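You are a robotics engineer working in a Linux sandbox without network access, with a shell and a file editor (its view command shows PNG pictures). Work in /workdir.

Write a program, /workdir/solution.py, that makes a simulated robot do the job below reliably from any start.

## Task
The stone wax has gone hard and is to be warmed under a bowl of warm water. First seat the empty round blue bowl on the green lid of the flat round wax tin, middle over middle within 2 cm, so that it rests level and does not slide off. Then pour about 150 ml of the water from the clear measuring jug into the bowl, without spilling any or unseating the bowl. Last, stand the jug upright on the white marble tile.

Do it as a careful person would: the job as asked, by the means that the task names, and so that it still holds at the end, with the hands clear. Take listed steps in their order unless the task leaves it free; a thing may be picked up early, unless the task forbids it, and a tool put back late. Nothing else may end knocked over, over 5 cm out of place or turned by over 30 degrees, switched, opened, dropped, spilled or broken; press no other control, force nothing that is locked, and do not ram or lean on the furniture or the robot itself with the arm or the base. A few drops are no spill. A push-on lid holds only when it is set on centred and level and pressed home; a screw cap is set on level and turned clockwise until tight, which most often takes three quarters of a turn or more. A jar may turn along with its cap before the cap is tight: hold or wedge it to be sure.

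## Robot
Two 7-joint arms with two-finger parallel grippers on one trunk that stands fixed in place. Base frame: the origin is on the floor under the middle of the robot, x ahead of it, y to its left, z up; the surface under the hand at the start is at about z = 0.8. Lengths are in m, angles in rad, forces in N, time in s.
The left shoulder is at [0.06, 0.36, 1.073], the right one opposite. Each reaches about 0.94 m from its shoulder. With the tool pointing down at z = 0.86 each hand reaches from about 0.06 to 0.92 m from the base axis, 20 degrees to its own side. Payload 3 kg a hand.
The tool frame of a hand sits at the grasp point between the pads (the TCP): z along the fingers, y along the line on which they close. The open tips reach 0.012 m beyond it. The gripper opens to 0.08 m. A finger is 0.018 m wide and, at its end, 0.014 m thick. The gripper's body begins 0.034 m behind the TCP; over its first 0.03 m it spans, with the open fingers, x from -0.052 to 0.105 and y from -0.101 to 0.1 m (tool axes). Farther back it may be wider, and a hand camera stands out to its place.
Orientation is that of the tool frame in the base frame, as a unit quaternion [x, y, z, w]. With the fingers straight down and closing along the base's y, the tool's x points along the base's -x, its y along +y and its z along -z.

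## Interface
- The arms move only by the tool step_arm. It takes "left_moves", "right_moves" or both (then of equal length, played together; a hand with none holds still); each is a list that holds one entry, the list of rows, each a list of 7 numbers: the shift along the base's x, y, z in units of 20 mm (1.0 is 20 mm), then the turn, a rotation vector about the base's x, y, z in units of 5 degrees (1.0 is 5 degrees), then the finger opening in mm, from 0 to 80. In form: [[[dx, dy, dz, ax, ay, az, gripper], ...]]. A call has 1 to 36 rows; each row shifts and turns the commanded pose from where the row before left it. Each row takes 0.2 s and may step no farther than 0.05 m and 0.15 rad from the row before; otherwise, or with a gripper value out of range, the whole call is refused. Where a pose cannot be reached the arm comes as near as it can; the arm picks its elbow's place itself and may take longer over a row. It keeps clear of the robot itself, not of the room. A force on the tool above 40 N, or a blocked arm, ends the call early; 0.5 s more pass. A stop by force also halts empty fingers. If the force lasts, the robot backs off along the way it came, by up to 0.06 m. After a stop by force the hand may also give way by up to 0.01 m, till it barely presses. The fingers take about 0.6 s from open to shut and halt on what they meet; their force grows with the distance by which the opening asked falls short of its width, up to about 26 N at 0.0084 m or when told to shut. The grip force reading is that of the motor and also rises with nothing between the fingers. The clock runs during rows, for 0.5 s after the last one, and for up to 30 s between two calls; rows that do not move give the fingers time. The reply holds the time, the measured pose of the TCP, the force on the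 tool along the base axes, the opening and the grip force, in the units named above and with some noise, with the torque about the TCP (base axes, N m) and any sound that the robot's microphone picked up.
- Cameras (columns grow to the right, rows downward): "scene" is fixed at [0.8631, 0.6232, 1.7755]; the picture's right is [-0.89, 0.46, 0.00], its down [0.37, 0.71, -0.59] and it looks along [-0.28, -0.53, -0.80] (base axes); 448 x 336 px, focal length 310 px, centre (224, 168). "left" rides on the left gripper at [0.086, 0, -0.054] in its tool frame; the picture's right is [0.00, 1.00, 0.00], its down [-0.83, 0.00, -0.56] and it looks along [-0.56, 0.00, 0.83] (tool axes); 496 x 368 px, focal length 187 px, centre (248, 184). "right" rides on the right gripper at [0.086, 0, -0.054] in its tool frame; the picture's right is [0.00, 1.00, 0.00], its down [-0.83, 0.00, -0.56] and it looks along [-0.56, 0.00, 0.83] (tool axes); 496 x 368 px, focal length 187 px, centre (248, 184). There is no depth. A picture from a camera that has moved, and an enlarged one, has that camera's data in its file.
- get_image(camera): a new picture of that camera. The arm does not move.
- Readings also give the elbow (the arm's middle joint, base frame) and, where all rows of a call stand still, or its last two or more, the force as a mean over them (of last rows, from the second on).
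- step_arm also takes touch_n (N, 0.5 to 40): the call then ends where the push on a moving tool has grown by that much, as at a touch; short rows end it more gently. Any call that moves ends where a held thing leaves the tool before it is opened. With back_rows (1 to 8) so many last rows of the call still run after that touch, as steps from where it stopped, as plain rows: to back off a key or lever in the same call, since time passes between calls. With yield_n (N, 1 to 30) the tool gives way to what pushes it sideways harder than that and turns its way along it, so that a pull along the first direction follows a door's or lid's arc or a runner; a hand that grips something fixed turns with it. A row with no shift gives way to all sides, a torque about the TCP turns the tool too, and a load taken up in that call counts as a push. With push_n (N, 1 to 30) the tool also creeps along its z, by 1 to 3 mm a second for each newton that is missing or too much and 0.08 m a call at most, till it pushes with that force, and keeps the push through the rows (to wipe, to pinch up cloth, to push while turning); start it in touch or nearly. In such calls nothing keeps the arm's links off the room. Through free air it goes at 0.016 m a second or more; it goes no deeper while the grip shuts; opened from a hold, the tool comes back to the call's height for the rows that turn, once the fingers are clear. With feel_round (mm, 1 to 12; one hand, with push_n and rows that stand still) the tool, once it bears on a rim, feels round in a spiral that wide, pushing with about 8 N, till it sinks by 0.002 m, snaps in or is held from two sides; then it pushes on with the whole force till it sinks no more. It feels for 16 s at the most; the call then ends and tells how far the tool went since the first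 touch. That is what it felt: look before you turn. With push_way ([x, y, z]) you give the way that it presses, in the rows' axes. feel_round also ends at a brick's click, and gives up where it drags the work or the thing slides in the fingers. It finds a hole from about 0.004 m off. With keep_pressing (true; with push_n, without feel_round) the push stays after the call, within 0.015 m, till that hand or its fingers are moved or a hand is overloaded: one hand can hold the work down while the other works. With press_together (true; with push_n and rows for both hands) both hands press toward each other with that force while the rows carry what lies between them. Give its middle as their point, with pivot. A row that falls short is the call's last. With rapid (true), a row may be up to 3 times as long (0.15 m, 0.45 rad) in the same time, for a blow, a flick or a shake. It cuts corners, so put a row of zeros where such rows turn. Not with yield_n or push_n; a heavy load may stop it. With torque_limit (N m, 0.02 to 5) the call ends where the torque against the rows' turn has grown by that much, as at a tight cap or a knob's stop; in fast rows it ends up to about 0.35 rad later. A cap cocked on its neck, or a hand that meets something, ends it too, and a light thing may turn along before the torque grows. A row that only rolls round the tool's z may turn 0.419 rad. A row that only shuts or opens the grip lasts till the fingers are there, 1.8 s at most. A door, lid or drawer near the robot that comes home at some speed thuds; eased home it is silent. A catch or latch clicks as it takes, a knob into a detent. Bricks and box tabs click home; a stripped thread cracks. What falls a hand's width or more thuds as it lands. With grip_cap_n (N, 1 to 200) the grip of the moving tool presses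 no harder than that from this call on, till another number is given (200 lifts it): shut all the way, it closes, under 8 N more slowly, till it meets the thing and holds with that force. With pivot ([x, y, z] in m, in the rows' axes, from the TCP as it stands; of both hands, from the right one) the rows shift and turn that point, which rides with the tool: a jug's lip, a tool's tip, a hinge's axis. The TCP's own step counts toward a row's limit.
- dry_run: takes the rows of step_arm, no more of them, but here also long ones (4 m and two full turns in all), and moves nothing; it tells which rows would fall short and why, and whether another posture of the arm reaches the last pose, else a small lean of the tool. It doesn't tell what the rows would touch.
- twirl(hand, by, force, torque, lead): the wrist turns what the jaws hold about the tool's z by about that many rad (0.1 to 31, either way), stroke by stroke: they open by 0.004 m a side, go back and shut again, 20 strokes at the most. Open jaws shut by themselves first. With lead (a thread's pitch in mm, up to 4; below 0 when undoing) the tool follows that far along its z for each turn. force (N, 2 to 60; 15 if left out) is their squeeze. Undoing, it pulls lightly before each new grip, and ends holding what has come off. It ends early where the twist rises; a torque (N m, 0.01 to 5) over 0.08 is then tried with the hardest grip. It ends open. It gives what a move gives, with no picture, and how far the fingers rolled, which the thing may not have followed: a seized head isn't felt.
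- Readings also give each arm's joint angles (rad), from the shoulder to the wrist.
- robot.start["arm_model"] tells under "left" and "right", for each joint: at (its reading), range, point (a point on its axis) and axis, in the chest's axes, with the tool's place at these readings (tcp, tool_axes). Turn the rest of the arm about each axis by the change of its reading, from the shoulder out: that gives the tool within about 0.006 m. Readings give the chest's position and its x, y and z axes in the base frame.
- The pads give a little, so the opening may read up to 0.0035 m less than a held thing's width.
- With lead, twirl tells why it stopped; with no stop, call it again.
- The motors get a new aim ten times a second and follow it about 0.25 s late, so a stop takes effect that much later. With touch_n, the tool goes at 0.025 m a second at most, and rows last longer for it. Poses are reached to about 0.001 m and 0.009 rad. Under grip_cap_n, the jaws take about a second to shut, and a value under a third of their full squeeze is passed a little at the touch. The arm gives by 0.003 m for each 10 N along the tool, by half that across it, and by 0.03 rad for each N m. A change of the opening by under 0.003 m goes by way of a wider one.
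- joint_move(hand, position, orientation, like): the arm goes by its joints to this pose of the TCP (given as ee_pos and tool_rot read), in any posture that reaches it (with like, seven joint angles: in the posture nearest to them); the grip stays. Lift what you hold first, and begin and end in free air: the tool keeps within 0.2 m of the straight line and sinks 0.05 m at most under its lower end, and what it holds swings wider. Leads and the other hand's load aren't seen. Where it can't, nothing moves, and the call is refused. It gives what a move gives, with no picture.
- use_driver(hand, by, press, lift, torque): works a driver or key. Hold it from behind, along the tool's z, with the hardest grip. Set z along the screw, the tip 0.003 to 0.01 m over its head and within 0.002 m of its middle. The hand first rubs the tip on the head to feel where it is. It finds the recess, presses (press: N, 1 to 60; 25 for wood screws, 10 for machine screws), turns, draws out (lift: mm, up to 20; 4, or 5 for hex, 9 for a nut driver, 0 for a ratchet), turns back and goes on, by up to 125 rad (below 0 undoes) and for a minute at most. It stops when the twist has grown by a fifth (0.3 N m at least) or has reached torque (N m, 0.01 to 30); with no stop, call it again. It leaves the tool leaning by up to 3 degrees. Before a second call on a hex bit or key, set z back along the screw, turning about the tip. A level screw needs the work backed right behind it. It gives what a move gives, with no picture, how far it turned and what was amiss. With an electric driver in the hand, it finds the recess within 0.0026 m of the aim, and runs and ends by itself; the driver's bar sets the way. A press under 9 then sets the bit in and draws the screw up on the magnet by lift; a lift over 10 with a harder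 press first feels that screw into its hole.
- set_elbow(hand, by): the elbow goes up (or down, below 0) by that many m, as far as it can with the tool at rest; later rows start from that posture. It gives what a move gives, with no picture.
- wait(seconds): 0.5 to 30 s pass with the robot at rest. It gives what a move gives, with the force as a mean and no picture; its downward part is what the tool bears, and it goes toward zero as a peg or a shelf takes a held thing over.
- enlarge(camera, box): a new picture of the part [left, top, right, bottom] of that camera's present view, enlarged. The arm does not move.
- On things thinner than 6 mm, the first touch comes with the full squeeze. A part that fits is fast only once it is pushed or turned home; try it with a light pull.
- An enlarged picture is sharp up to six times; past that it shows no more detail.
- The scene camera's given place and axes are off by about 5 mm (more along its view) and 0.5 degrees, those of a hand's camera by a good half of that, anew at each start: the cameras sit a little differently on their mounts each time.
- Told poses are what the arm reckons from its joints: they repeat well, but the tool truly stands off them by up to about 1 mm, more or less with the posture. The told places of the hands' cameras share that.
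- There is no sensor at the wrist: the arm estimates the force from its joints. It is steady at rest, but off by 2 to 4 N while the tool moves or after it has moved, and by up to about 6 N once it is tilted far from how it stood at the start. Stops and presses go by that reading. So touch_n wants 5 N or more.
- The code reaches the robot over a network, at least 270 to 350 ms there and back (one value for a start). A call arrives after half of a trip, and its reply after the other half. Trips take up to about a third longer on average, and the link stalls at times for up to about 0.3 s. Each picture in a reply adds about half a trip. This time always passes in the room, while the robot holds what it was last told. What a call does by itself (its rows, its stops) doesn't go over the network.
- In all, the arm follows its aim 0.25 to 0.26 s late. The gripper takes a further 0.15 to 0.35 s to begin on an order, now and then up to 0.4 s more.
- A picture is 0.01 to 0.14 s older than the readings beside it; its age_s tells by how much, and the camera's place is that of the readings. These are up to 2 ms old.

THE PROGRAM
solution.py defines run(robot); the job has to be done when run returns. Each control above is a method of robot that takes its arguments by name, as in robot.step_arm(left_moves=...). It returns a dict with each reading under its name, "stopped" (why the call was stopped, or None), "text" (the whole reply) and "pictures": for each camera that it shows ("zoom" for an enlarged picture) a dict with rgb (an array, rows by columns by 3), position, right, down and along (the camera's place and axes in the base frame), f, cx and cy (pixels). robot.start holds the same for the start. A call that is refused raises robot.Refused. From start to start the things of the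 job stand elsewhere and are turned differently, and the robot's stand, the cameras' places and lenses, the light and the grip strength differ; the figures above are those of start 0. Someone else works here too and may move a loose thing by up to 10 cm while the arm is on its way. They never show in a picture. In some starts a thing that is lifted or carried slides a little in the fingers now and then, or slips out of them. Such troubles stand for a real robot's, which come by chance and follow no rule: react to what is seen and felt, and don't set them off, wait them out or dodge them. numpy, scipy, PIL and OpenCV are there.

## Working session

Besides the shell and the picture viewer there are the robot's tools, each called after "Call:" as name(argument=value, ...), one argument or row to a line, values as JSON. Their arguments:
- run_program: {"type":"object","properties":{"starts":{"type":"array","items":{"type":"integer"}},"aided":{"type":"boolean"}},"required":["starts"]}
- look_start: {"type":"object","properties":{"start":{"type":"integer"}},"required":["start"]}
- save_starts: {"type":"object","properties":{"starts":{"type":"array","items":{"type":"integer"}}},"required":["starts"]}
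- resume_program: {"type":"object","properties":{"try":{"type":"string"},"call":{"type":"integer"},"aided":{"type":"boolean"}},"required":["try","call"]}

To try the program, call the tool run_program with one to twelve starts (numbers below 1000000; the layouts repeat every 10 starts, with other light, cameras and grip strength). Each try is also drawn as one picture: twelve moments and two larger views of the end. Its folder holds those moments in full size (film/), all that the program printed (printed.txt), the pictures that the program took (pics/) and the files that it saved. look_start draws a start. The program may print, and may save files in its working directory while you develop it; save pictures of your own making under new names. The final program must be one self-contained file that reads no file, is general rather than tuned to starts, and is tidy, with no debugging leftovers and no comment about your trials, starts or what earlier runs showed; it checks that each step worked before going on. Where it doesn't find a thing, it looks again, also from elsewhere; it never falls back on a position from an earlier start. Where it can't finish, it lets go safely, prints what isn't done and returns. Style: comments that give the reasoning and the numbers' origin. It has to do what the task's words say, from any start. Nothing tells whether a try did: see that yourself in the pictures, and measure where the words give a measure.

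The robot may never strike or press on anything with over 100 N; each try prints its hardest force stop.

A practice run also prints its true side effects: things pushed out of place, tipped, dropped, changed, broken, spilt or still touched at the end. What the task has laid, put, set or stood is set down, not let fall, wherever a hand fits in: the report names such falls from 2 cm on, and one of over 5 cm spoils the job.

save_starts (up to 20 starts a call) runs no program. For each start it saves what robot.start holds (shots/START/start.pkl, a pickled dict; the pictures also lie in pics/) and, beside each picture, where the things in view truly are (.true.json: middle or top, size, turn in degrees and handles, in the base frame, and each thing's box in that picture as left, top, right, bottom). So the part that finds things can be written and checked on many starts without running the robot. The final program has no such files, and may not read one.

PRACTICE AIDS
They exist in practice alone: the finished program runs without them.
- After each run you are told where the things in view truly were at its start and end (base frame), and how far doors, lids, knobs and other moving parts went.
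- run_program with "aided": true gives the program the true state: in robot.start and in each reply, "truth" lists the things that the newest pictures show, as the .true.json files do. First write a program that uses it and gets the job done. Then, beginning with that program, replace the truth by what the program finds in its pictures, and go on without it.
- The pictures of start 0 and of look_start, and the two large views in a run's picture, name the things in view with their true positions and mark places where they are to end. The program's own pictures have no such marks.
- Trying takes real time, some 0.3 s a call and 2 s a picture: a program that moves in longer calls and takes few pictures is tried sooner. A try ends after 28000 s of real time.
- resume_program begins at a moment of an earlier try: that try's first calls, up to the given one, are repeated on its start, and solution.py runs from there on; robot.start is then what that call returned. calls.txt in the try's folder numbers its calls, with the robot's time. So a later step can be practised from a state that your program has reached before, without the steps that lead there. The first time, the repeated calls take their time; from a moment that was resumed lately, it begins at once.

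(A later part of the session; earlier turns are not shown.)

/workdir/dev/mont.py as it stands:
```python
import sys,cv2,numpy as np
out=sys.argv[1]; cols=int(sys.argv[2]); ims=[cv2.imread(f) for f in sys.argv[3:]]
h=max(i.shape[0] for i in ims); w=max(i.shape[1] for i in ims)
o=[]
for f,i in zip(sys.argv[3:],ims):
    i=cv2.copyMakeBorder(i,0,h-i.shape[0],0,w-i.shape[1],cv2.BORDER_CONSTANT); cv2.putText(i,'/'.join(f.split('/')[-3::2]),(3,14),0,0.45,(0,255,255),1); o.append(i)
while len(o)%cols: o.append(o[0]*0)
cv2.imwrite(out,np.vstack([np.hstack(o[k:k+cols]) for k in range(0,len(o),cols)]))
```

View /workdir/dev/m.png

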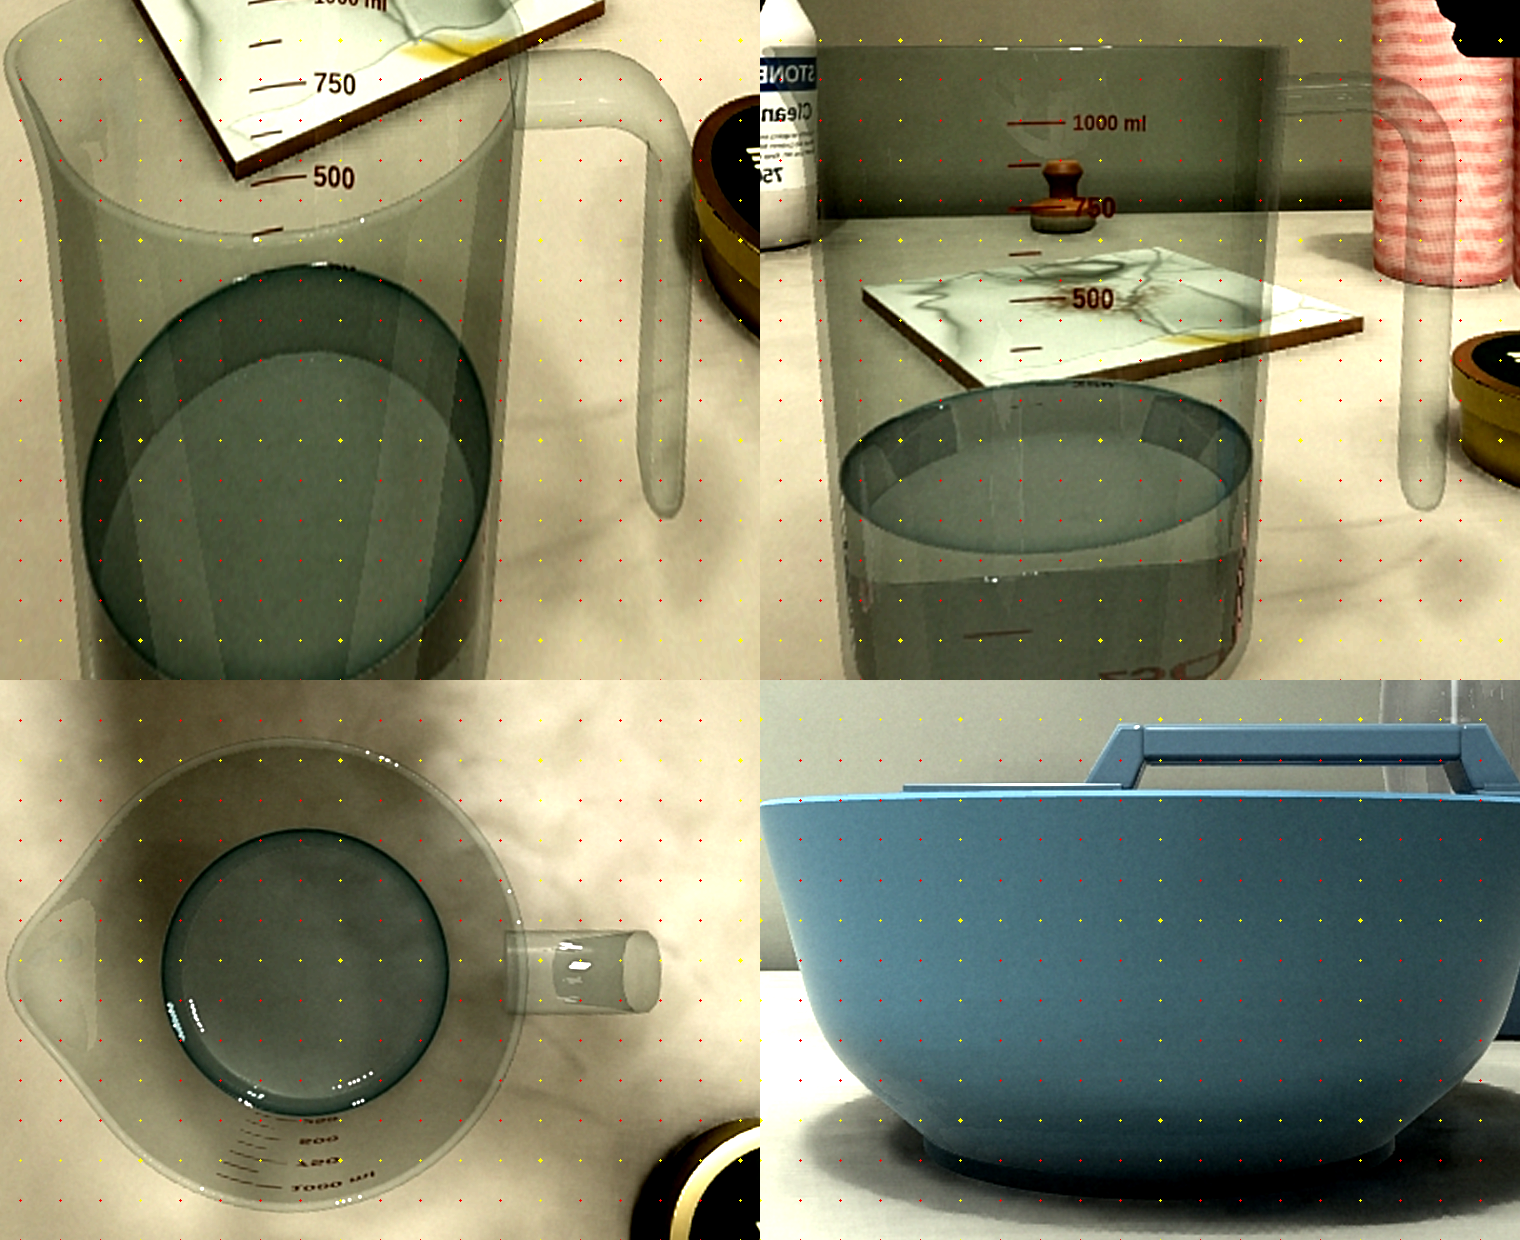

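```bash
cd /workdir; cat > dev/lib1.py <<'E'
import numpy as np, pickle, cv2
from scipy.spatial.transform import Rotation as Rot
np.set_printoptions(precision=4,suppress=True)
Z=np.array([0,0,1.])
def unit(a): return np.array([np.cos(a),np.sin(a),0.])
def rot(v): return Rot.from_rotvec(v).as_matrix()
class Arm:
    def __init__(s, robot, side):
        s.r=robot; s.side=side; s.take(robot.start); s.grip=80; s.sync()
    def take(s,rep):
        s.rep=rep
        s.mp=np.array(rep[s.side+'_ee_pos']); s.mR=Rot.from_quat(rep[s.side+'_tool_rot']).as_matrix()
    def sync(s): s.p,s.R=s.mp.copy(),s.mR.copy()
    def rows(s,poses,step=0.04,ang=0.12):
        out=[]; p0,R0=s.p,s.R
        for p,R in poses:
            d=np.array(p)-p0; w=Rot.from_matrix(R@R0.T).as_rotvec()
            n=int(max(1,np.ceil(np.linalg.norm(d)/step),np.ceil(np.linalg.norm(w)/ang)))
            out+=[list(map(float,np.r_[d/n/0.02,np.degrees(w)/n/5,s.grip]))]*n
            p0,R0=np.array(p),R
        return out
    def dry(s,poses):
        return s.r.dry_run(**{s.side+'_moves':[s.rows(poses,1,1.5)]})
    def path(s,poses,step=0.04,ang=0.12,**kw):
        rows=s.rows(poses,step,ang)
        s.p,s.R=np.array(poses[-1][0]),poses[-1][1]
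        while rows:
            rep=s.r.step_arm(**{s.side+'_moves':[rows[:36]]},**kw); rows=rows[36:]
            s.take(rep)
            if rep['stopped']: print('stopped',rep['stopped']); s.sync(); break
        return rep
    def go(s,p,R=None,grip=None,**kw):
        if grip is not None: s.grip=grip
        return s.path([(p,s.R if R is None else R)],**kw)
    def jaws(s,g,**kw):
        s.grip=g
        rep=s.r.step_arm(**{s.side+'_moves':[[[0,0,0,0,0,0,g]]*3]},**kw); s.take(rep); return rep
    def say(s,tag):
        r=s.rep; k=s.side
        print(tag,'t',r['clock'],'p',s.mp,'err',(s.mp-s.p)*1000,np.degrees(Rot.from_matrix(s.mR@s.R.T).as_rotvec()).round(2),'F',r[k+'_ft_force'],r[k+'_ft_torque'],'w',r[k+'_width'],r[k+'_gripper_force'],'q',r[k+'_joint angles'])
def tool(z,y):
    z=np.array(z,float); z/=np.linalg.norm(z); y=np.array(y,float); y-=z*(y@z); y/=np.linalg.norm(y)
    return np.c_[np.cross(y,z),y,z]
def cam_pose(eye,target,up):
    a=np.array(target,float)-eye; a/=np.linalg.norm(a)
    u=np.array(up,float); u-=a*(u@a); u/=np.linalg.norm(u)
    C=np.c_[np.cross(-u,a),-u,a]
    Ct=np.c_[[0,1,0],[-.8285,0,-.56],[-.56,0,.8285]]
    R=Rot.from_matrix(C@Ct.T).as_matrix()
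    return np.array(eye)-R@np.array([.086,0,-.054]),R
def truth(rep):
    t=rep['truth']
    return {x['name']:x for x in (t['things'] if isinstance(t,dict) else t)}
def show(robot,cam,names):
    r=robot.get_image(camera=cam); T=truth(r)
    for n in names: print('   ',{k:v for k,v in T.get(n,{}).items() if k not in('size','box')})
    return r
def zoom(robot,c,side,tgt,half):
    d=tgt-c['position']; z=d@c['along']; u=c['cx']+c['f']*(d@c['right'])/z; v=c['cy']+c['f']*(d@c['down'])/z; h=half*c['f']/z
    box=[int(max(0,u-h*1.35)),int(max(0,v-h)),int(min(c['rgb'].shape[1],u+h*1.35)),int(min(c['rgb'].shape[0],v+h))]
    return robot.enlarge(camera=side,box=box)['pictures']['zoom']
E
cat dev/lib1.py > solution.py; cat >> solution.py <<'E'
def run(robot):
    T=truth(robot.start)
    A=Arm(robot,'right'); L=Arm(robot,'left')
    j=np.array(T['measuring jug']['centre']); b=np.array(T['water bowl']['centre']); t=np.array(T['wax tin lid']['centre'])
    sc=robot.start['pictures']['scene']
    # bowl
    e=unit(np.radians(100)); tl=np.radians(13)
    R=tool(-Z*np.cos(tl)-e*np.sin(tl),e)
    g=np.r_[b[:2],0.881-0.016]+e*(0.0935-0.016*np.tan(tl))
    L.go(g-R[:,2]*0.08,R,grip=40); L.say('pre')
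    L.go(g,step=0.015,touch_n=8); L.say('at')
    L.jaws(0); L.say('shut'); show(robot,'left',['water bowl'])
    L.go(g+Z*0.055,step=0.01); L.say('lift'); show(robot,'left',['water bowl'])
    d=np.r_[t[:2]-b[:2],0]
    L.go(g+d+Z*0.055,step=0.02); L.say('over'); show(robot,'left',['water bowl'])
    L.go(g+d+Z*0.015,step=0.003,touch_n=5); L.say('down'); print(L.rep['text']); show(robot,'left',['water bowl'])
    L.jaws(30); show(robot,'left',['water bowl','wax tin lid'])
    L.go(L.p-R[:,2]*0.1,step=0.02);
    L.go(np.array([0.55,0.4,1.1]))
    show(robot,'scene',['water bowl','wax tin lid']); zoom(robot,sc,'scene',t,0.12)
    # jug
    h=unit(np.radians(T['measuring jug']['yaw'])); ax=np.r_[j[:2],0.8]-0.0125*h
    R=tool(-Z,h); g=ax+h*0.078+Z*0.117
    r=A.dry([(g+Z*0.08,R)]); print(r)
    A.go(g+Z*0.08,R,grip=70); A.say('pre'); show(robot,'right',['measuring jug'])
    A.go(g,step=0.01,touch_n=8); A.say('at')
    A.jaws(0); A.say('shut'); show(robot,'right',['measuring jug'])
    A.go(g+Z*0.03,step=0.01); A.say('lift'); show(robot,'right',['measuring jug']); zoom(robot,sc,'scene',j,0.15)
    A.take(robot.wait(seconds=5)); A.say('lift'); show(robot,'right',['measuring jug'])
E
```

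```text
(no output)
```

Call:
run_program(
  starts=[0],
  aided=true,
)

```text
start 0: the program ran to its end; ended at 51 s after 27 calls; force stops 0; side effects: jug is still touched; picture: runs/004_start0/film.png
truly, at the start (base frame, m): water bowl middle [0.681, 0.431, 0.84], turned 85.0 degrees; wax tin lid middle [0.653, 0.05, 0.825], turned -90.0 degrees; measuring jug middle [0.617, -0.45, 0.872], turned -19.0 degrees; marble floor tile middle [0.821, -0.174, 0.804], turned 153.0 degrees
truly, at the end (base frame, m): water bowl middle [0.656, 0.054, 0.872], turned 87.0 degrees; measuring jug middle [0.622, -0.451, 0.9], turned -19.0 degrees; marble floor tile middle [0.821, -0.174, 0.804], turned 153.0 degrees; funnel middle [0.85, -0.7, 0.862], turned -30.0 degrees
truly, parts that move: left bench drawer slides from 0 (shut) to 360 (open) mm: 0 at the start, 0 to 0 on the way, 0 at the end
e': [0.656, 0.054, 0.872], 'yaw': 87.0, 'tilt': 0, 'foot_top_z': [0.831, 0.912]}
    {'name': 'wax tin lid', 'centre': [0.653, 0.05, 0.825], 'yaw': -90.0, 'tilt': 0, 'foot_top_z': [0.819, 0.831]}
{'stopped': None, 'text': 'every row is in reach', 'every row is in reach': '', 'truth': [{'name': 'water bowl', 'centre': [0.656, 0.054, 0.872], 'size': [0.19, 0.185, 0.081], 'yaw': 87.0, 'tilt': 0, 'foot_top_z': [0.831, 0.912]}, {'name': 'wax tin lid', 'centre': [0.653, 0.05, 0.825], 'size': [0.093, 0.09, 0.012], 'yaw': -90.0, 'tilt': 0, 'foot_top_z': [0.819, 0.831]}, {'name': 'measuring jug', 'centre': [0.617, -0.45, 0.872], 'size': [0.173, 0.12, 0.145], 'yaw': -19.0, 'tilt': 0, 'foot_top_z': [0.8, 0.945], 'handles': [[0.693, -0.476, 0.88]]}, {'name': 'marble floor tile', 'centre': [0.821, -0.174, 0.804], 'size': [0.2, 0.2, 0.009], 'yaw': 153.0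, 'tilt': 0, 'foot_top_z': [0.8, 0.809]}], 'pictures': {}}
pre t 33.8 p [ 0.6797 -0.4716  0.9973] err [ 0.7685 -0.2753  0.3   ] [ 0.19  0.13 -0.12] F [-0.8, 0.1, -4.4] [-0.02, 0.02, -0.05] w 0.0699 0.0 q [0.0, 0.321, -0.195, 1.84, 0.075, 0.991, 1.677]
    {'name': 'measuring jug', 'centre': [0.617, -0.45, 0.872], 'yaw': -19.0, 'tilt': 0, 'foot_top_z': [0.8, 0.945], 'handles': [[0.693, -0.476, 0.88]]}
at t 38.5 p [ 0.6797 -0.4716  0.9173] err [ 0.7685 -0.2753  0.3   ] [0.19 0.13 0.04] F [1.0, 1.8, -1.0] [-0.15, 0.26, 0.06] w 0.0699 0.1 q [-0.007, 0.431, -0.185, 1.897, 0.106, 0.824, 1.655]
shut t 40.9 p [ 0.6793 -0.4714  0.9178] err [ 0.3685 -0.0753  0.8   ] [ 0.07 -0.09  0.04] F [0.2, 1.9, -1.8] [-0.19, 0.09, 0.01] w 0.0484 26.7 q [-0.005, 0.428, -0.185, 1.904, 0.105, 0.817, 1.655]
    {'name': 'measuring jug', 'centre': [0.62, -0.451, 0.873], 'yaw': -19.0, 'tilt': 1, 'foot_top_z': [0.799, 0.946], 'handles': [[0.696, -0.477, 0.879]]}
lift t 43.1 p [ 0.6802 -0.4716  0.9469] err [ 1.2685 -0.2753 -0.1   ] [ 0.07 -0.09  0.04] F [1.4, -0.2, -7.5] [0.05, 0.01, -0.01] w 0.0481 25.5 q [-0.002, 0.386, -0.192, 1.885, 0.096, 0.878, 1.66]
    {'name': 'measuring jug', 'centre': [0.622, -0.451, 0.9], 'yaw': -19.0, 'tilt': 1, 'foot_top_z': [0.827, 0.974], 'handles': [[0.698, -0.478, 0.908]]}
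lift t 50.1 p [ 0.6803 -0.4716  0.9473] err [ 1.3685 -0.2753  0.3   ] [ 0.13 -0.19  0.04] F [2.1, -0.4, -5.8] [0.02, -0.02, -0.05] w 0.0481 25.7 q [-0.002, 0.386, -0.192, 1.883, 0.096, 0.88, 1.66]
    {'name': 'measuring jug', 'centre': [0.622, -0.451, 0.9], 'yaw': -19.0, 'tilt': 1, 'foot_top_z': [0.827, 0.974], 'handles': [[0.698, -0.478, 0.908]]}
```

```bash
cd /workdir; head -c 3000 runs/004_start0/printed.txt | grep -v '^left_\|^right_\|^chest'; ls runs/004_start0/pics/*.png | xargs -n1 basename | tr '\n' ' '; cat runs/004_start0/calls.txt | tr '\n' ';'; P=runs/004_start0/pics; python3 dev/mont.py dev/m.png 3 $(ls $P/*.png | tail -n +4 | sed -n '2p;3p;5p;7p;8p;9p;10p;11p;12p')
```

```text
pre t 3.0 p [0.6626 0.5377 0.9438] err [0.3197 0.5356 0.8504] [-0.28  0.21  0.14] F [0.5, 0.5, 0.0] [0.03, 0.16, -0.09] w 0.04 0.0 q [-0.185, 0.412, -0.171, 1.847, 0.363, 0.965, -0.382]
at t 7.0 p [0.6656 0.52   0.8649] err [ 0.1947  0.5582 -0.1   ] [-0.28  0.21  0.14] F [1.3, 0.5, 0.1] [0.07, 0.01, -0.01] w 0.04 0.0 q [-0.18, 0.529, -0.131, 1.885, 0.414, 0.806, -0.415]
shut t 8.9 p [0.6657 0.5197 0.8659] err [0.2947 0.2582 0.9   ] [-0.72 -0.07  0.05] F [0.1, 0.9, 1.5] [-0.37, -0.26, -0.1] w 0.0029 25.4 q [-0.185, 0.527, -0.127, 1.883, 0.421, 0.81, -0.424]
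    {'name': 'water bowl', 'centre': [0.683, 0.435, 0.841], 'yaw': 87.0, 'tilt': 0, 'foot_top_z': [0.8, 0.882]}
lift t 11.5 p [0.6653 0.5195 0.9196] err [-0.1053  0.0582 -0.4   ] [0.18 0.25 0.14] F [0.4, -0.2, -2.3] [0.03, 0.06, 0.14] w 0.0029 25.4 q [-0.166, 0.435, -0.152, 1.878, 0.367, 0.901, -0.367]
    {'name': 'water bowl', 'centre': [0.683, 0.436, 0.892], 'yaw': 87.0, 'tilt': 3, 'foot_top_z': [0.845, 0.938]}
over t 17.0 p [0.6378 0.1376 0.9204] err [ 0.3947 -0.8418  0.4   ] [-0.26  0.08  0.03] F [2.2, 1.3, -2.6] [-0.13, 0.02, -0.24] w 0.0029 26.2 q [0.29, 0.358, 0.049, 2.032, 0.302, 0.661, 0.281]
    {'name': 'water bowl', 'centre': [0.655, 0.054, 0.892], 'yaw': 87.0, 'tilt': 2, 'foot_top_z': [0.846, 0.937]}
stopped stopped in row 11 (left hand): the force on the tool changed by as much as was asked; the commanded pose now lies on the row's line, as far along as the tool got
down t 20.5 p [0.6387 0.1383 0.8978] err [0. 0. 0.] [0. 0. 0.] F [0.4, -0.4, 1.0] [-0.41, -0.17, 0.11] w 0.0029 26.0 q [0.272, 0.398, 0.068, 2.039, 0.335, 0.609, 0.239]
clock: 20.5
left joints allow a turn about the tool's z of: [4.712, -1.92]
stopped in row 11 (left hand): the force on the tool changed by as much as was asked; the commanded pose now lies on the row's line, as far along as the tool got
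    {'name': 'water bowl', 'centre': [0.656, 0.054, 0.872], 'yaw': 87.0, 'tilt': 0, 'foot_top_z': [0.831, 0.914]}
    {'name': 'water bowl', 'centre': [0.656, 0.054, 0.872], 'yaw': 87.0, 'tilt': 0, 'foot_top_z': [0.831, 0.912]}
    {'name': 'wax tin lid', 'centre': [0.653, 0.05, 0.825], 'yaw': -90.0, 'tilt': 0, 'foot_top_z': [0.819, 0.831]}
    {'name': 'water bowl', 'centre': [0.656, 0.054, 0.872], 'yaw': 87.0, 'tilt': 0, 'f
000_left.png 000_right.png 000_scene.png 005_left.png 007_left.png 010_left.png 012_left.png 015_left.png 018_scene.png 019_zoom.png 023_right.png 027_right.png 029_right.png 030_zoom.png 033_right.png 1 3.0 s step_arm;2 7.0 s step_arm;3 8.9 s step_arm;4 9.3 s get_image;5 11.5 s step_arm;6 11.9 s get_image;7 17.0 s step_arm;8 17.4 s get_image;9 20.5 s step_arm;10 21.0 s get_image;11 23.1 s step_arm;12 23.5 s get_image;13 25.6 s step_arm;14 28.0 s step_arm;15 28.4 s get_image;16 29.0 s enlarge;17 29.6 s dry_run;18 33.8 s step_arm;19 34.2 s get_image;20 38.5 s step_arm;21 40.9 s step_arm;22 41.2 s get_image;23 43.1 s step_arm;24 43.4 s get_image;25 44.0 s enlarge;26 50.1 s wait;27 50.4 s get_image;
```

View /workdir/dev/m.png

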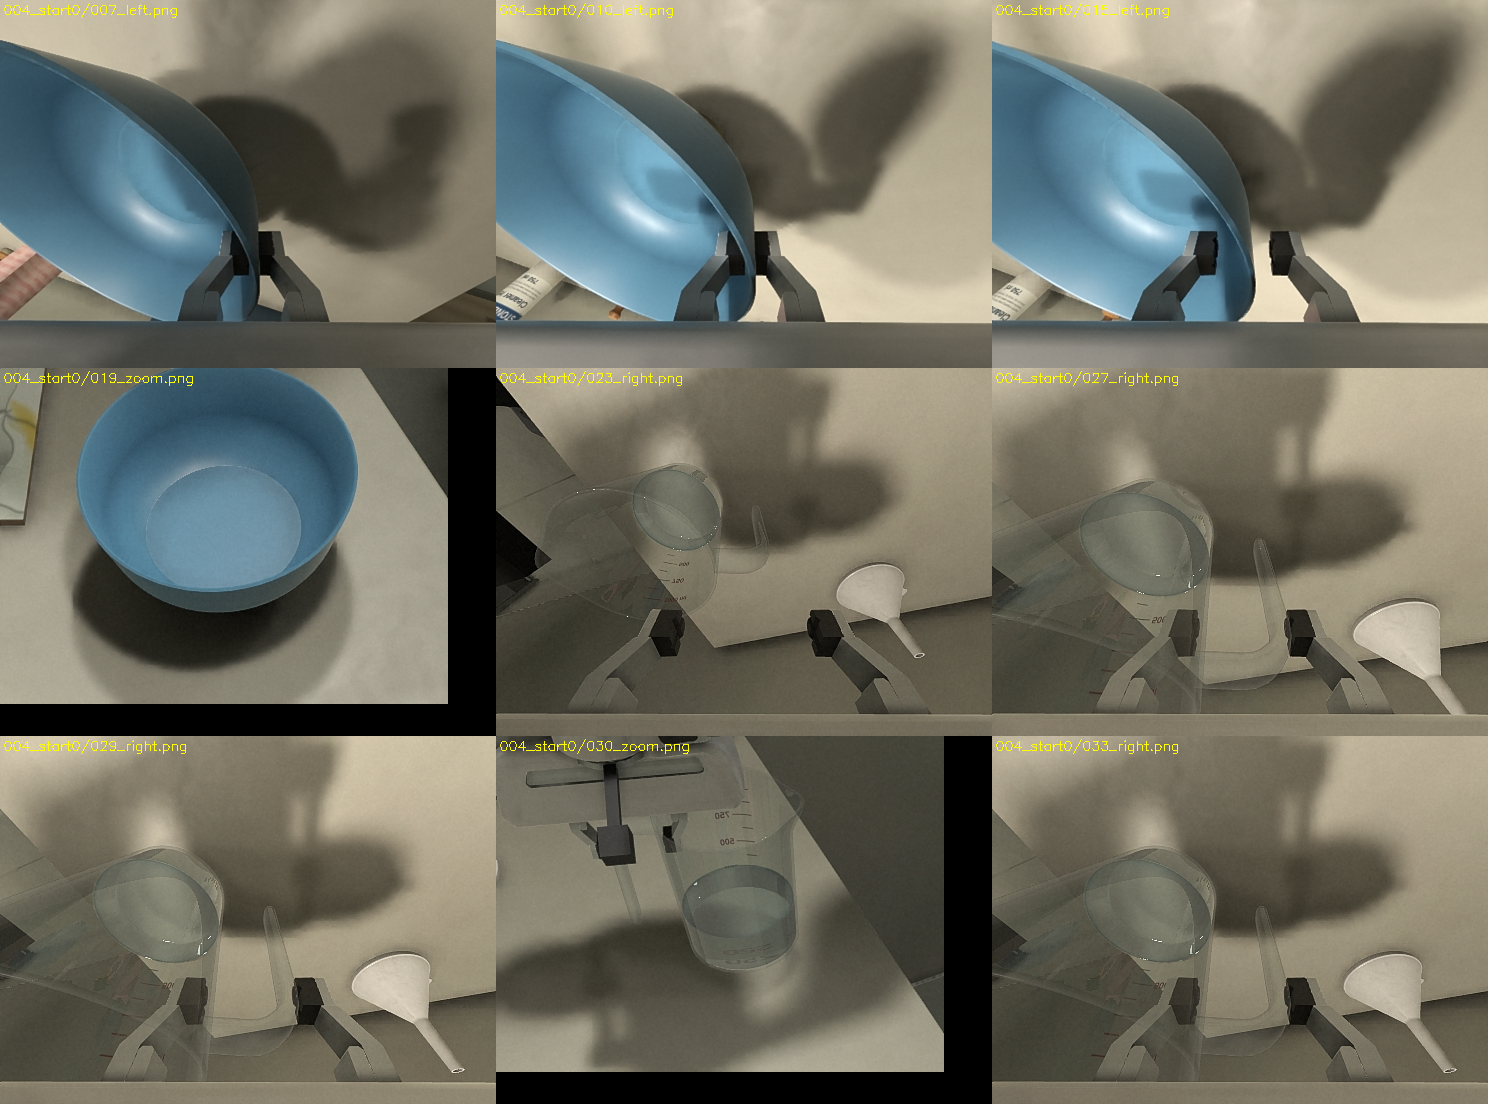

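```bash
cd /workdir; cat > dev/vol.py <<'E'
import numpy as np
def held(th,lip,r0=0.0485,r1=0.0575,z0=0.003,H=0.145):
    z=np.linspace(z0,H,400); r=r0+(r1-r0)*z/H
    x=np.clip((lip+(z-H)/np.tan(th))/r,-1,1)
    return np.trapezoid(r*r*(np.arccos(x)-x*np.sqrt(1-x*x)),z)*1e6
for d in range(56,86,2): print(d,[round(held(np.radians(d),l)) for l in (0.0575,0.065,0.072)])
E
python3 dev/vol.py
cat dev/lib1.py > solution.py; cat >> solution.py <<'E'
def run(robot):
    A=Arm(robot,'right'); L=Arm(robot,'left'); A.grip=0; L.grip=80
    b=np.array([0.656,0.054,0.912]); t=np.array([0.82,-0.174,0.809])
    TCP=np.array([-0.0755,0,0.119]); LIP=np.array([0.072,0,0.145])
    def jugR(a,th):
        u=unit(a); return rot(np.cross(Z,u)*th)@np.c_[u,np.cross(Z,u),Z]
    h=unit(np.radians(-19)); G=jugR(np.radians(161),0).T@tool(-Z,h)
    def pose(lip,a,th):
        J=jugR(a,th); return lip+J@(TCP-LIP),J@G
    def seq(a):
        u=unit(a); D=np.radians
        return [(A.p+Z*0.13,A.R),pose(np.array([0.6,-0.3,1.1]),(a+D(161-360))/2,0),pose(np.array([0.6,-0.3,1.1]),a,0),pose(b+Z*0.13+u*0.0,a,D(45)),pose(b-u*0.04+Z*0.07,a,D(50)),pose(b-u*0.035+Z*0.035,a,D(64)),pose(b-u*0.025+Z*0.02,a,D(80))]
    for a in (-60,-75,-90,-105,-120,-135,-150,-180):
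        print(a,A.dry(seq(np.radians(a)))['text'])
E
```

```text
56 [487, 399, 324]
58 [441, 353, 279]
60 [396, 308, 237]
62 [352, 266, 198]
64 [309, 226, 161]
66 [269, 189, 128]
68 [231, 154, 98]
70 [194, 122, 71]
72 [160, 93, 48]
74 [128, 66, 29]
76 [99, 44, 14]
78 [72, 25, 4]
80 [48, 10, 0]
82 [28, 2, 0]
84 [11, 0, 0]
```

Call:
resume_program(
  try="runs/004_start0",
  call=27,
  aided=true,
)

```text
start 0: the program ran to its end; ended at 54 s after 8 calls; force stops 0; side effects: jug is still touched; picture: runs/005_start0/film.png
truly, at the start (base frame, m): water bowl middle [0.681, 0.431, 0.84], turned 85.0 degrees; wax tin lid middle [0.653, 0.05, 0.825], turned -90.0 degrees; measuring jug middle [0.617, -0.45, 0.872], turned -19.0 degrees; marble floor tile middle [0.821, -0.174, 0.804], turned 153.0 degrees
truly, at the end (base frame, m): water bowl middle [0.656, 0.054, 0.872], turned 87.0 degrees; wax tin lid middle [0.653, 0.05, 0.825], turned -90.0 degrees; measuring jug middle [0.622, -0.451, 0.9], turned -19.0 degrees; marble floor tile middle [0.821, -0.174, 0.804], turned 153.0 degrees; funnel middle [0.85, -0.7, 0.862], turned -30.0 degrees; right bench drawer middle [0.689, -0.263, 0.682], slid to 0.0 (shut 0.0, open 0.36)
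truly, parts that move: left bench drawer slides from 0 (shut) to 360 (open) mm: 0 at the start, 0 to 0 on the way, 0 at the end; right bench drawer slides from 0 (shut) to 360 (open) mm: 0 at the start, 0 to 0 on the way, 0 at the end
-60 every row is in reach
-75 every row is in reach
-90 every row is in reach
-105 every row is in reach
-120 every row is in reach
-135 every row is in reach
-150 every row is in reach
-180 every row is in reach
```

```bash
cd /workdir; cat dev/lib1.py > solution.py; cat >> solution.py <<'E'
def run(robot):
    A=Arm(robot,'right'); L=Arm(robot,'left'); A.grip=0; L.grip=80
    b=np.array([0.656,0.054,0.912]); t=np.array([0.82,-0.174,0.809]); D=np.radians
    TCP=np.array([-0.0755,0,0.119]); LIP=np.array([0.072,0,0.145])
    def jugR(a,th):
        u=unit(a); return rot(np.cross(Z,u)*th)@np.c_[u,np.cross(Z,u),Z]
    h=unit(np.radians(-19)); G=jugR(np.radians(161),0).T@tool(-Z,h)
    def pose(lip,a,th):
        J=jugR(a,th); return lip+J@(TCP-LIP),J@G
    a=D(-100); u=unit(a)
    L.go(*cam_pose(np.array([0.40,0.2,1.1]),b-Z*0.0,-Z)); L.say('L')
    robot.get_image(camera='right')
    A.path([(A.p+Z*0.13,A.R),pose(np.array([0.6,-0.3,1.1]),a,0),pose(b+Z*0.17+u*0.0,a,D(30)),pose(b-u*0.04+Z*0.09,a,D(45))],step=0.02,ang=0.06); A.say('stage')
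    show(robot,'left',['measuring jug'])
    for th in (50,53,56,58,60,62,64,66):
        A.path([pose(b-u*0.035+Z*(0.012+0.06*np.tan(D(93-th))-0.012),a,D(th))],step=0.005,ang=0.02); A.say(th)
        A.take(robot.wait(seconds=2)); print(A.rep['text'].split('chest axes')[1][40:])
        r=show(robot,'left',['measuring jug','water bowl']); zoom(robot,r['pictures']['left'],'left',b,0.12)
    robot.get_image(camera='right'); robot.get_image(camera='scene')
    A.path([pose(b-u*0.04+Z*0.09,a,D(45)),pose(b+Z*0.17+u*0.0,a,D(30)),pose(np.array([0.6,-0.3,1.1]),a,0)],step=0.02,ang=0.06); A.say('stage')
    show(robot,'right',['measuring jug','water bowl'])
    L.go(*cam_pose(b+[-0.05,0.05,0.2],b-Z*0.05,[-1,0,0]));r=show(robot,'left',['water bowl']); zoom(robot,r['pictures']['left'],'left',b,0.11)
E
```

```text
(no output)
```

Call:
resume_program(
  try="runs/004_start0",
  call=27,
  aided=true,
)

```text
start 0: the program ran to its end; ended at 125 s after 44 calls; force stops 0; side effects: jug is still touched; picture: runs/006_start0/film.png
truly, at the start (base frame, m): water bowl middle [0.681, 0.431, 0.84], turned 85.0 degrees; wax tin lid middle [0.653, 0.05, 0.825], turned -90.0 degrees; measuring jug middle [0.617, -0.45, 0.872], turned -19.0 degrees; marble floor tile middle [0.821, -0.174, 0.804], turned 153.0 degrees
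truly, at the end (base frame, m): water bowl middle [0.656, 0.054, 0.872], turned 87.0 degrees; measuring jug middle [0.614, -0.215, 1.027], turned 79.0 degrees; marble floor tile middle [0.821, -0.174, 0.804], turned 153.0 degrees; wipe on the roll middle [1.003, 0.091, 0.908], its own corners [[1.05, 0.07, 0.801], [1.052, 0.071, 1.012], [1.012, 0.142, 1.015], [1.016, 0.143, 0.803]], 3% lying open; started roll of wipes middle [1.02, 0.1, 0.91], turned -90.0 degrees; wipe on the roll middle [1.029, 0.124, 0.906], its own corners [[0.963, 0.128, 0.8], [0.96, 0.151, 1.011], [1.052, 0.072, 1.012], [1.051, 0.07, 0.801]], 5% lying open
truly, parts that move: right bench drawer slides from 0 (shut) to 360 (open) mm: 0 at the start, 0 to 0 on the way, 0 at the end; left bench drawer slides from 0 (shut) to 360 (open) mm: 0 at the start, 0 to 0 on the way, 0 at the end
.912]}
60 t 92.4 p [0.6774 0.1834 1.0673] err [-1.3942  0.1276  1.5968] [-0.55 -0.11 -0.29] F [1.7, -0.7, -10.2] [0.42, 0.34, 0.06] w 0.0478 24.6 q [0.112, 0.764, 0.771, 1.475, 0.658, 0.368, 0.157]
 [0.0001, 0.0, 1.0]]
    {'name': 'measuring jug', 'centre': [0.68, 0.194, 0.99], 'yaw': 79.0, 'tilt': 61, 'foot_top_z': [0.879, 1.101], 'handles': [[0.686, 0.225, 1.064]]}
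    {'name': 'water bowl', 'centre': [0.656, 0.054, 0.872], 'yaw': 87.0, 'tilt': 0, 'foot_top_z': [0.831, 0.912]}
62 t 97.6 p [0.6766 0.1783 1.0676] err [-1.4887 -0.9712  1.5199] [-0.27 -0.05 -0.35] F [1.2, -0.5, -10.0] [0.4, 0.25, 0.0] w 0.0478 24.7 q [0.061, 0.777, 0.833, 1.501, 0.703, 0.342, 0.087]
 [0.0001, 0.0, 1.0]]
    {'name': 'measuring jug', 'centre': [0.679, 0.192, 0.991], 'yaw': 79.0, 'tilt': 63, 'foot_top_z': [0.88, 1.101], 'handles': [[0.685, 0.221, 1.066]]}
    {'name': 'water bowl', 'centre': [0.656, 0.054, 0.872], 'yaw': 87.0, 'tilt': 0, 'foot_top_z': [0.831, 0.912]}
64 t 103.0 p [0.6763 0.1744 1.0678] err [-1.0637 -0.7593  1.367 ] [-0.25  0.13 -0.35] F [1.6, 0.5, -9.5] [0.36, 0.46, -0.06] w 0.0478 24.8 q [0.017, 0.796, 0.888, 1.52, 0.74, 0.321, 0.026]
 [0.0001, 0.0, 1.0]]
    {'name': 'measuring jug', 'centre': [0.679, 0.191, 0.991], 'yaw': 78.0, 'tilt': 65, 'foot_top_z': [0.882, 1.101], 'handles': [[0.685, 0.217, 1.067]]}
    {'name': 'water bowl', 'centre': [0.656, 0.054, 0.872], 'yaw': 87.0, 'tilt': 0, 'foot_top_z': [0.831, 0.912]}
66 t 108.4 p [0.6749 0.1706 1.0684] err [-1.72   -0.3418  1.6557] [-0.36 -0.19 -0.4 ] F [0.7, 0.4, -8.8] [0.4, 0.39, -0.12] w 0.0478 24.5 q [-0.031, 0.815, 0.949, 1.545, 0.777, 0.293, -0.047]
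 [0.0001, 0.0, 1.0]]
    {'name': 'measuring jug', 'centre': [0.679, 0.189, 0.993], 'yaw': 79.0, 'tilt': 67, 'foot_top_z': [0.885, 1.101], 'handles': [[0.684, 0.213, 1.07]]}
    {'name': 'water bowl', 'centre': [0.656, 0.054, 0.872], 'yaw': 87.0, 'tilt': 0, 'foot_top_z': [0.831, 0.912]}
stage t 120.8 p [ 0.6254 -0.1557  1.0752] err [-0.2131 -0.9591  1.2   ] [ 0.    0.   -0.33] F [1.3, 1.5, -7.3] [0.08, 0.4, -0.13] w 0.0478 24.4 q [0.236, 0.157, 0.119, 1.857, -0.021, 1.127, 0.539]
    {'name': 'measuring jug', 'centre': [0.614, -0.215, 1.026], 'yaw': 79.0, 'tilt': 2, 'foot_top_z': [0.951, 1.101], 'handles': [[0.629, -0.136, 1.036]]}
    {'name': 'water bowl', 'centre': [0.656, 0.054, 0.872], 'yaw': 87.0, 'tilt': 0, 'foot_top_z': [0.831, 0.912]}
    {'name': 'water bowl', 'centre': [0.656, 0.054, 0.872], 'yaw': 87.0, 'tilt': 0, 'foot_top_z': [0.831, 0.912]}
```

```bash
cd /workdir; grep -E '^[0-9]+ t|^stage|^L|stopped' runs/006_start0/printed.txt | cut -c1-190; P=runs/006_start0/pics; ls $P/*.png | xargs -n1 basename | tr '\n' ' '; python3 dev/mont.py dev/m.png 3 $(ls $P/*zoom.png)
```

```text
L t 53.1 p [0.4871 0.1501 1.0845] err [-0.0922 -0.1732 -0.113 ] [ 0.06 -0.11  0.14] F [0.2, 0.6, -1.4] [-0.27, -0.06, 0.04] w 0.0798 0.1 q [0.3, -0.407, 0.155, 2.592, 0.162, 0.546, -0.182]
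stage t 67.5 p [0.6833 0.2139 1.089 ] err [-0.9496 -0.3115  1.0865] [-0.28 -0.13 -0.13] F [1.6, 1.5, -9.0] [0.4, 0.21, -0.01] w 0.0478 24.9 q [0.405, 0.768, 0.433, 1.189, 0.346, 0.663, 0.597
50 t 70.4 p [0.6802 0.2011 1.0649] err [-1.8001 -0.3536  0.67  ] [-0.52 -0.03 -0.16] F [1.7, 0.9, -7.3] [0.06, 0.36, -0.14] w 0.0478 24.9 q [0.307, 0.75, 0.536, 1.339, 0.459, 0.518, 0.44]
53 t 76.2 p [0.6798 0.1954 1.0659] err [-1.2978 -0.9365  1.4025] [-0.43  0.08 -0.11] F [0.4, -0.3, -9.4] [0.35, 0.3, -0.11] w 0.0478 24.6 q [0.251, 0.749, 0.6, 1.384, 0.518, 0.469, 0.36]
56 t 81.8 p [0.6785 0.1902 1.0659] err [-1.6433 -0.7237  0.9427] [-0.44  0.14 -0.22] F [2.6, -0.2, -9.5] [0.33, 0.41, -0.01] w 0.0478 24.7 q [0.195, 0.75, 0.668, 1.426, 0.579, 0.426, 0.278]
58 t 87.1 p [0.678  0.1865 1.0663] err [-1.4794 -0.6582  0.9784] [-0.23  0.1  -0.32] F [2.2, 0.6, -10.6] [0.39, 0.36, 0.09] w 0.0478 25.2 q [0.148, 0.757, 0.726, 1.454, 0.625, 0.391, 0.209]
60 t 92.4 p [0.6774 0.1834 1.0673] err [-1.3942  0.1276  1.5968] [-0.55 -0.11 -0.29] F [1.7, -0.7, -10.2] [0.42, 0.34, 0.06] w 0.0478 24.6 q [0.112, 0.764, 0.771, 1.475, 0.658, 0.368, 0.157]
62 t 97.6 p [0.6766 0.1783 1.0676] err [-1.4887 -0.9712  1.5199] [-0.27 -0.05 -0.35] F [1.2, -0.5, -10.0] [0.4, 0.25, 0.0] w 0.0478 24.7 q [0.061, 0.777, 0.833, 1.501, 0.703, 0.342, 0.087]
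64 t 103.0 p [0.6763 0.1744 1.0678] err [-1.0637 -0.7593  1.367 ] [-0.25  0.13 -0.35] F [1.6, 0.5, -9.5] [0.36, 0.46, -0.06] w 0.0478 24.8 q [0.017, 0.796, 0.888, 1.52, 0.74, 0.321, 0.026]
66 t 108.4 p [0.6749 0.1706 1.0684] err [-1.72   -0.3418  1.6557] [-0.36 -0.19 -0.4 ] F [0.7, 0.4, -8.8] [0.4, 0.39, -0.12] w 0.0478 24.5 q [-0.031, 0.815, 0.949, 1.545, 0.777, 0.293, -0.047
stage t 120.8 p [ 0.6254 -0.1557  1.0752] err [-0.2131 -0.9591  1.2   ] [ 0.    0.   -0.33] F [1.3, 1.5, -7.3] [0.08, 0.4, -0.13] w 0.0478 24.4 q [0.236, 0.157, 0.119, 1.857, -0.021, 1.127, 
036_right.png 038_right.png 043_left.png 047_left.png 048_zoom.png 052_left.png 053_zoom.png 057_left.png 058_zoom.png 062_left.png 063_zoom.png 067_left.png 068_zoom.png 072_left.png 073_zoom.png 077_left.png 078_zoom.png 081_left.png 083_zoom.png 084_right.png 085_scene.png 088_right.png 090_left.png 091_zoom.png 
```

View /workdir/dev/m.png

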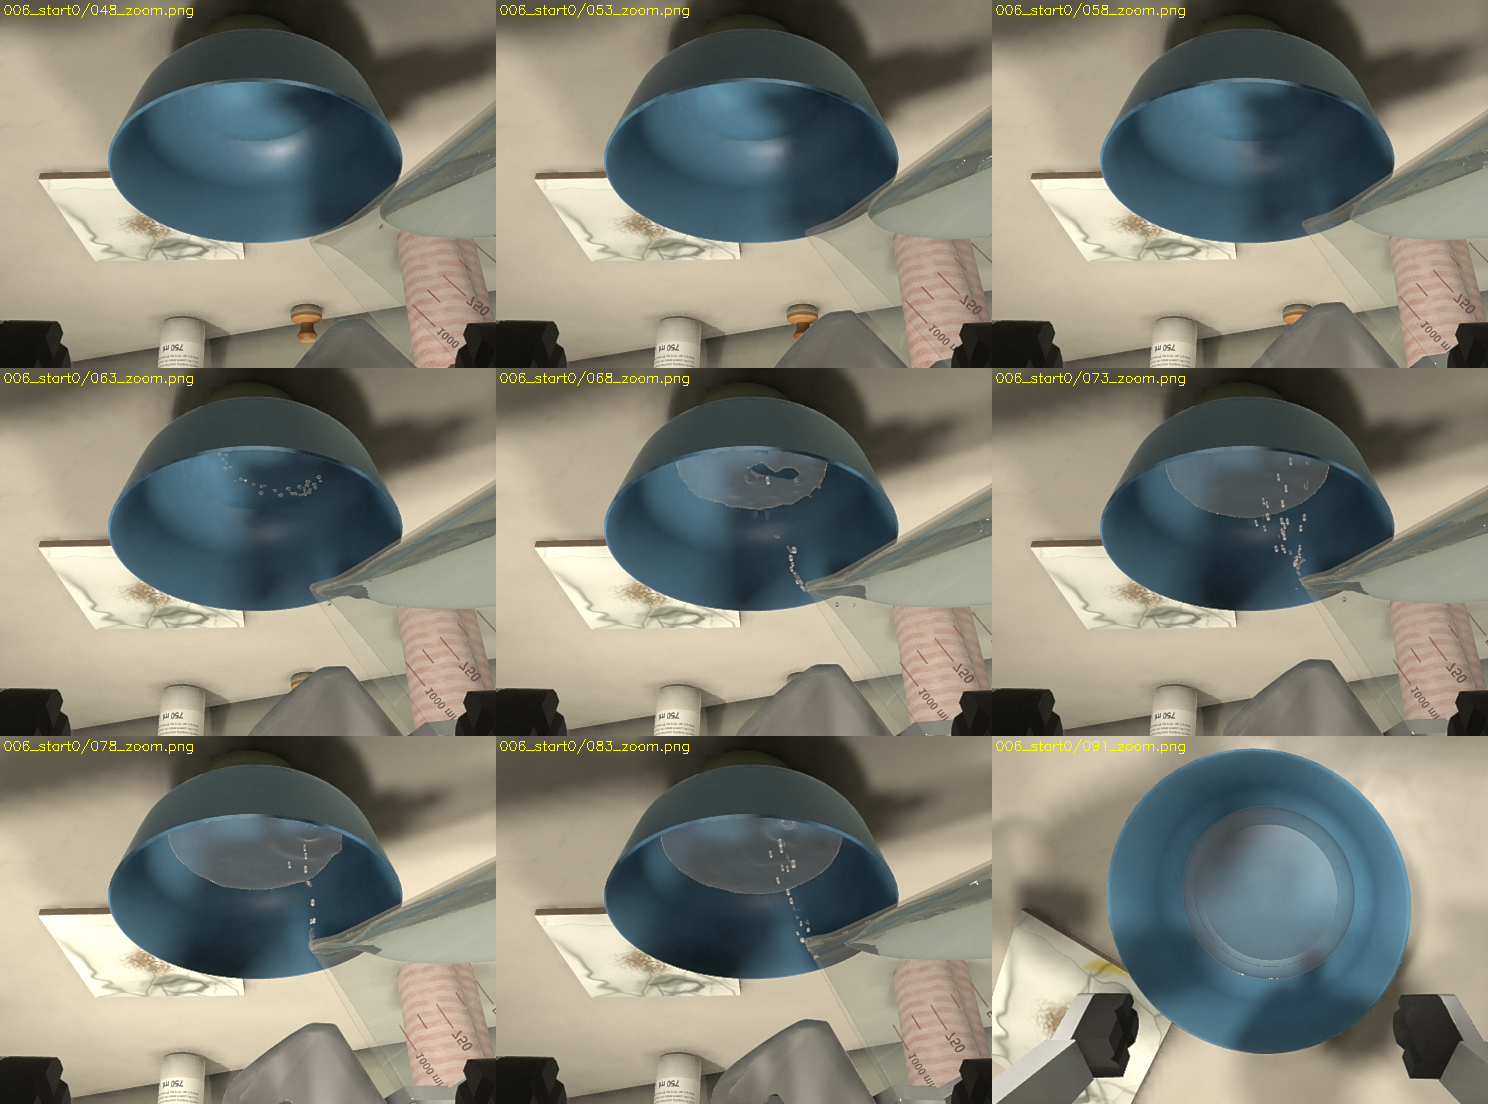

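```bash
cd /workdir; ls -l --time-style=full-iso runs/00[456]_start0/solution.py runs/00[456]_start0/film.png runs/00[456]_start0/printed.txt | awk '{print $7,$9}'; P=runs/006_start0/pics; ls -l --time-style=full-iso $P/*.png | awk '{print $7}' | cut -c1-8 | tr '\n' ' '; python3 dev/mont.py dev/m.png 2 $P/038_right.png $P/088_right.png $P/084_right.png $P/085_scene.png
```

```text
00:00:00.000000000 runs/004_start0/film.png
09:35:02.742715636 runs/004_start0/printed.txt
09:33:42.512449448 runs/004_start0/solution.py
00:00:00.000000000 runs/005_start0/film.png
09:38:10.088063247 runs/005_start0/printed.txt
09:36:49.840393618 runs/005_start0/solution.py
00:00:00.000000000 runs/006_start0/film.png
09:54:35.950771722 runs/006_start0/printed.txt
09:39:12.585587335 runs/006_start0/solution.py
00:00:00 00:00:00 00:00:00 00:00:00 00:00:00 00:00:00 00:00:00 00:00:00 00:00:00 00:00:00 00:00:00 00:00:00 00:00:00 00:00:00 00:00:00 00:00:00 00:00:00 00:00:00 00:00:00 00:00:00 00:00:00 00:00:00 00:00:00 00:00:00 
```

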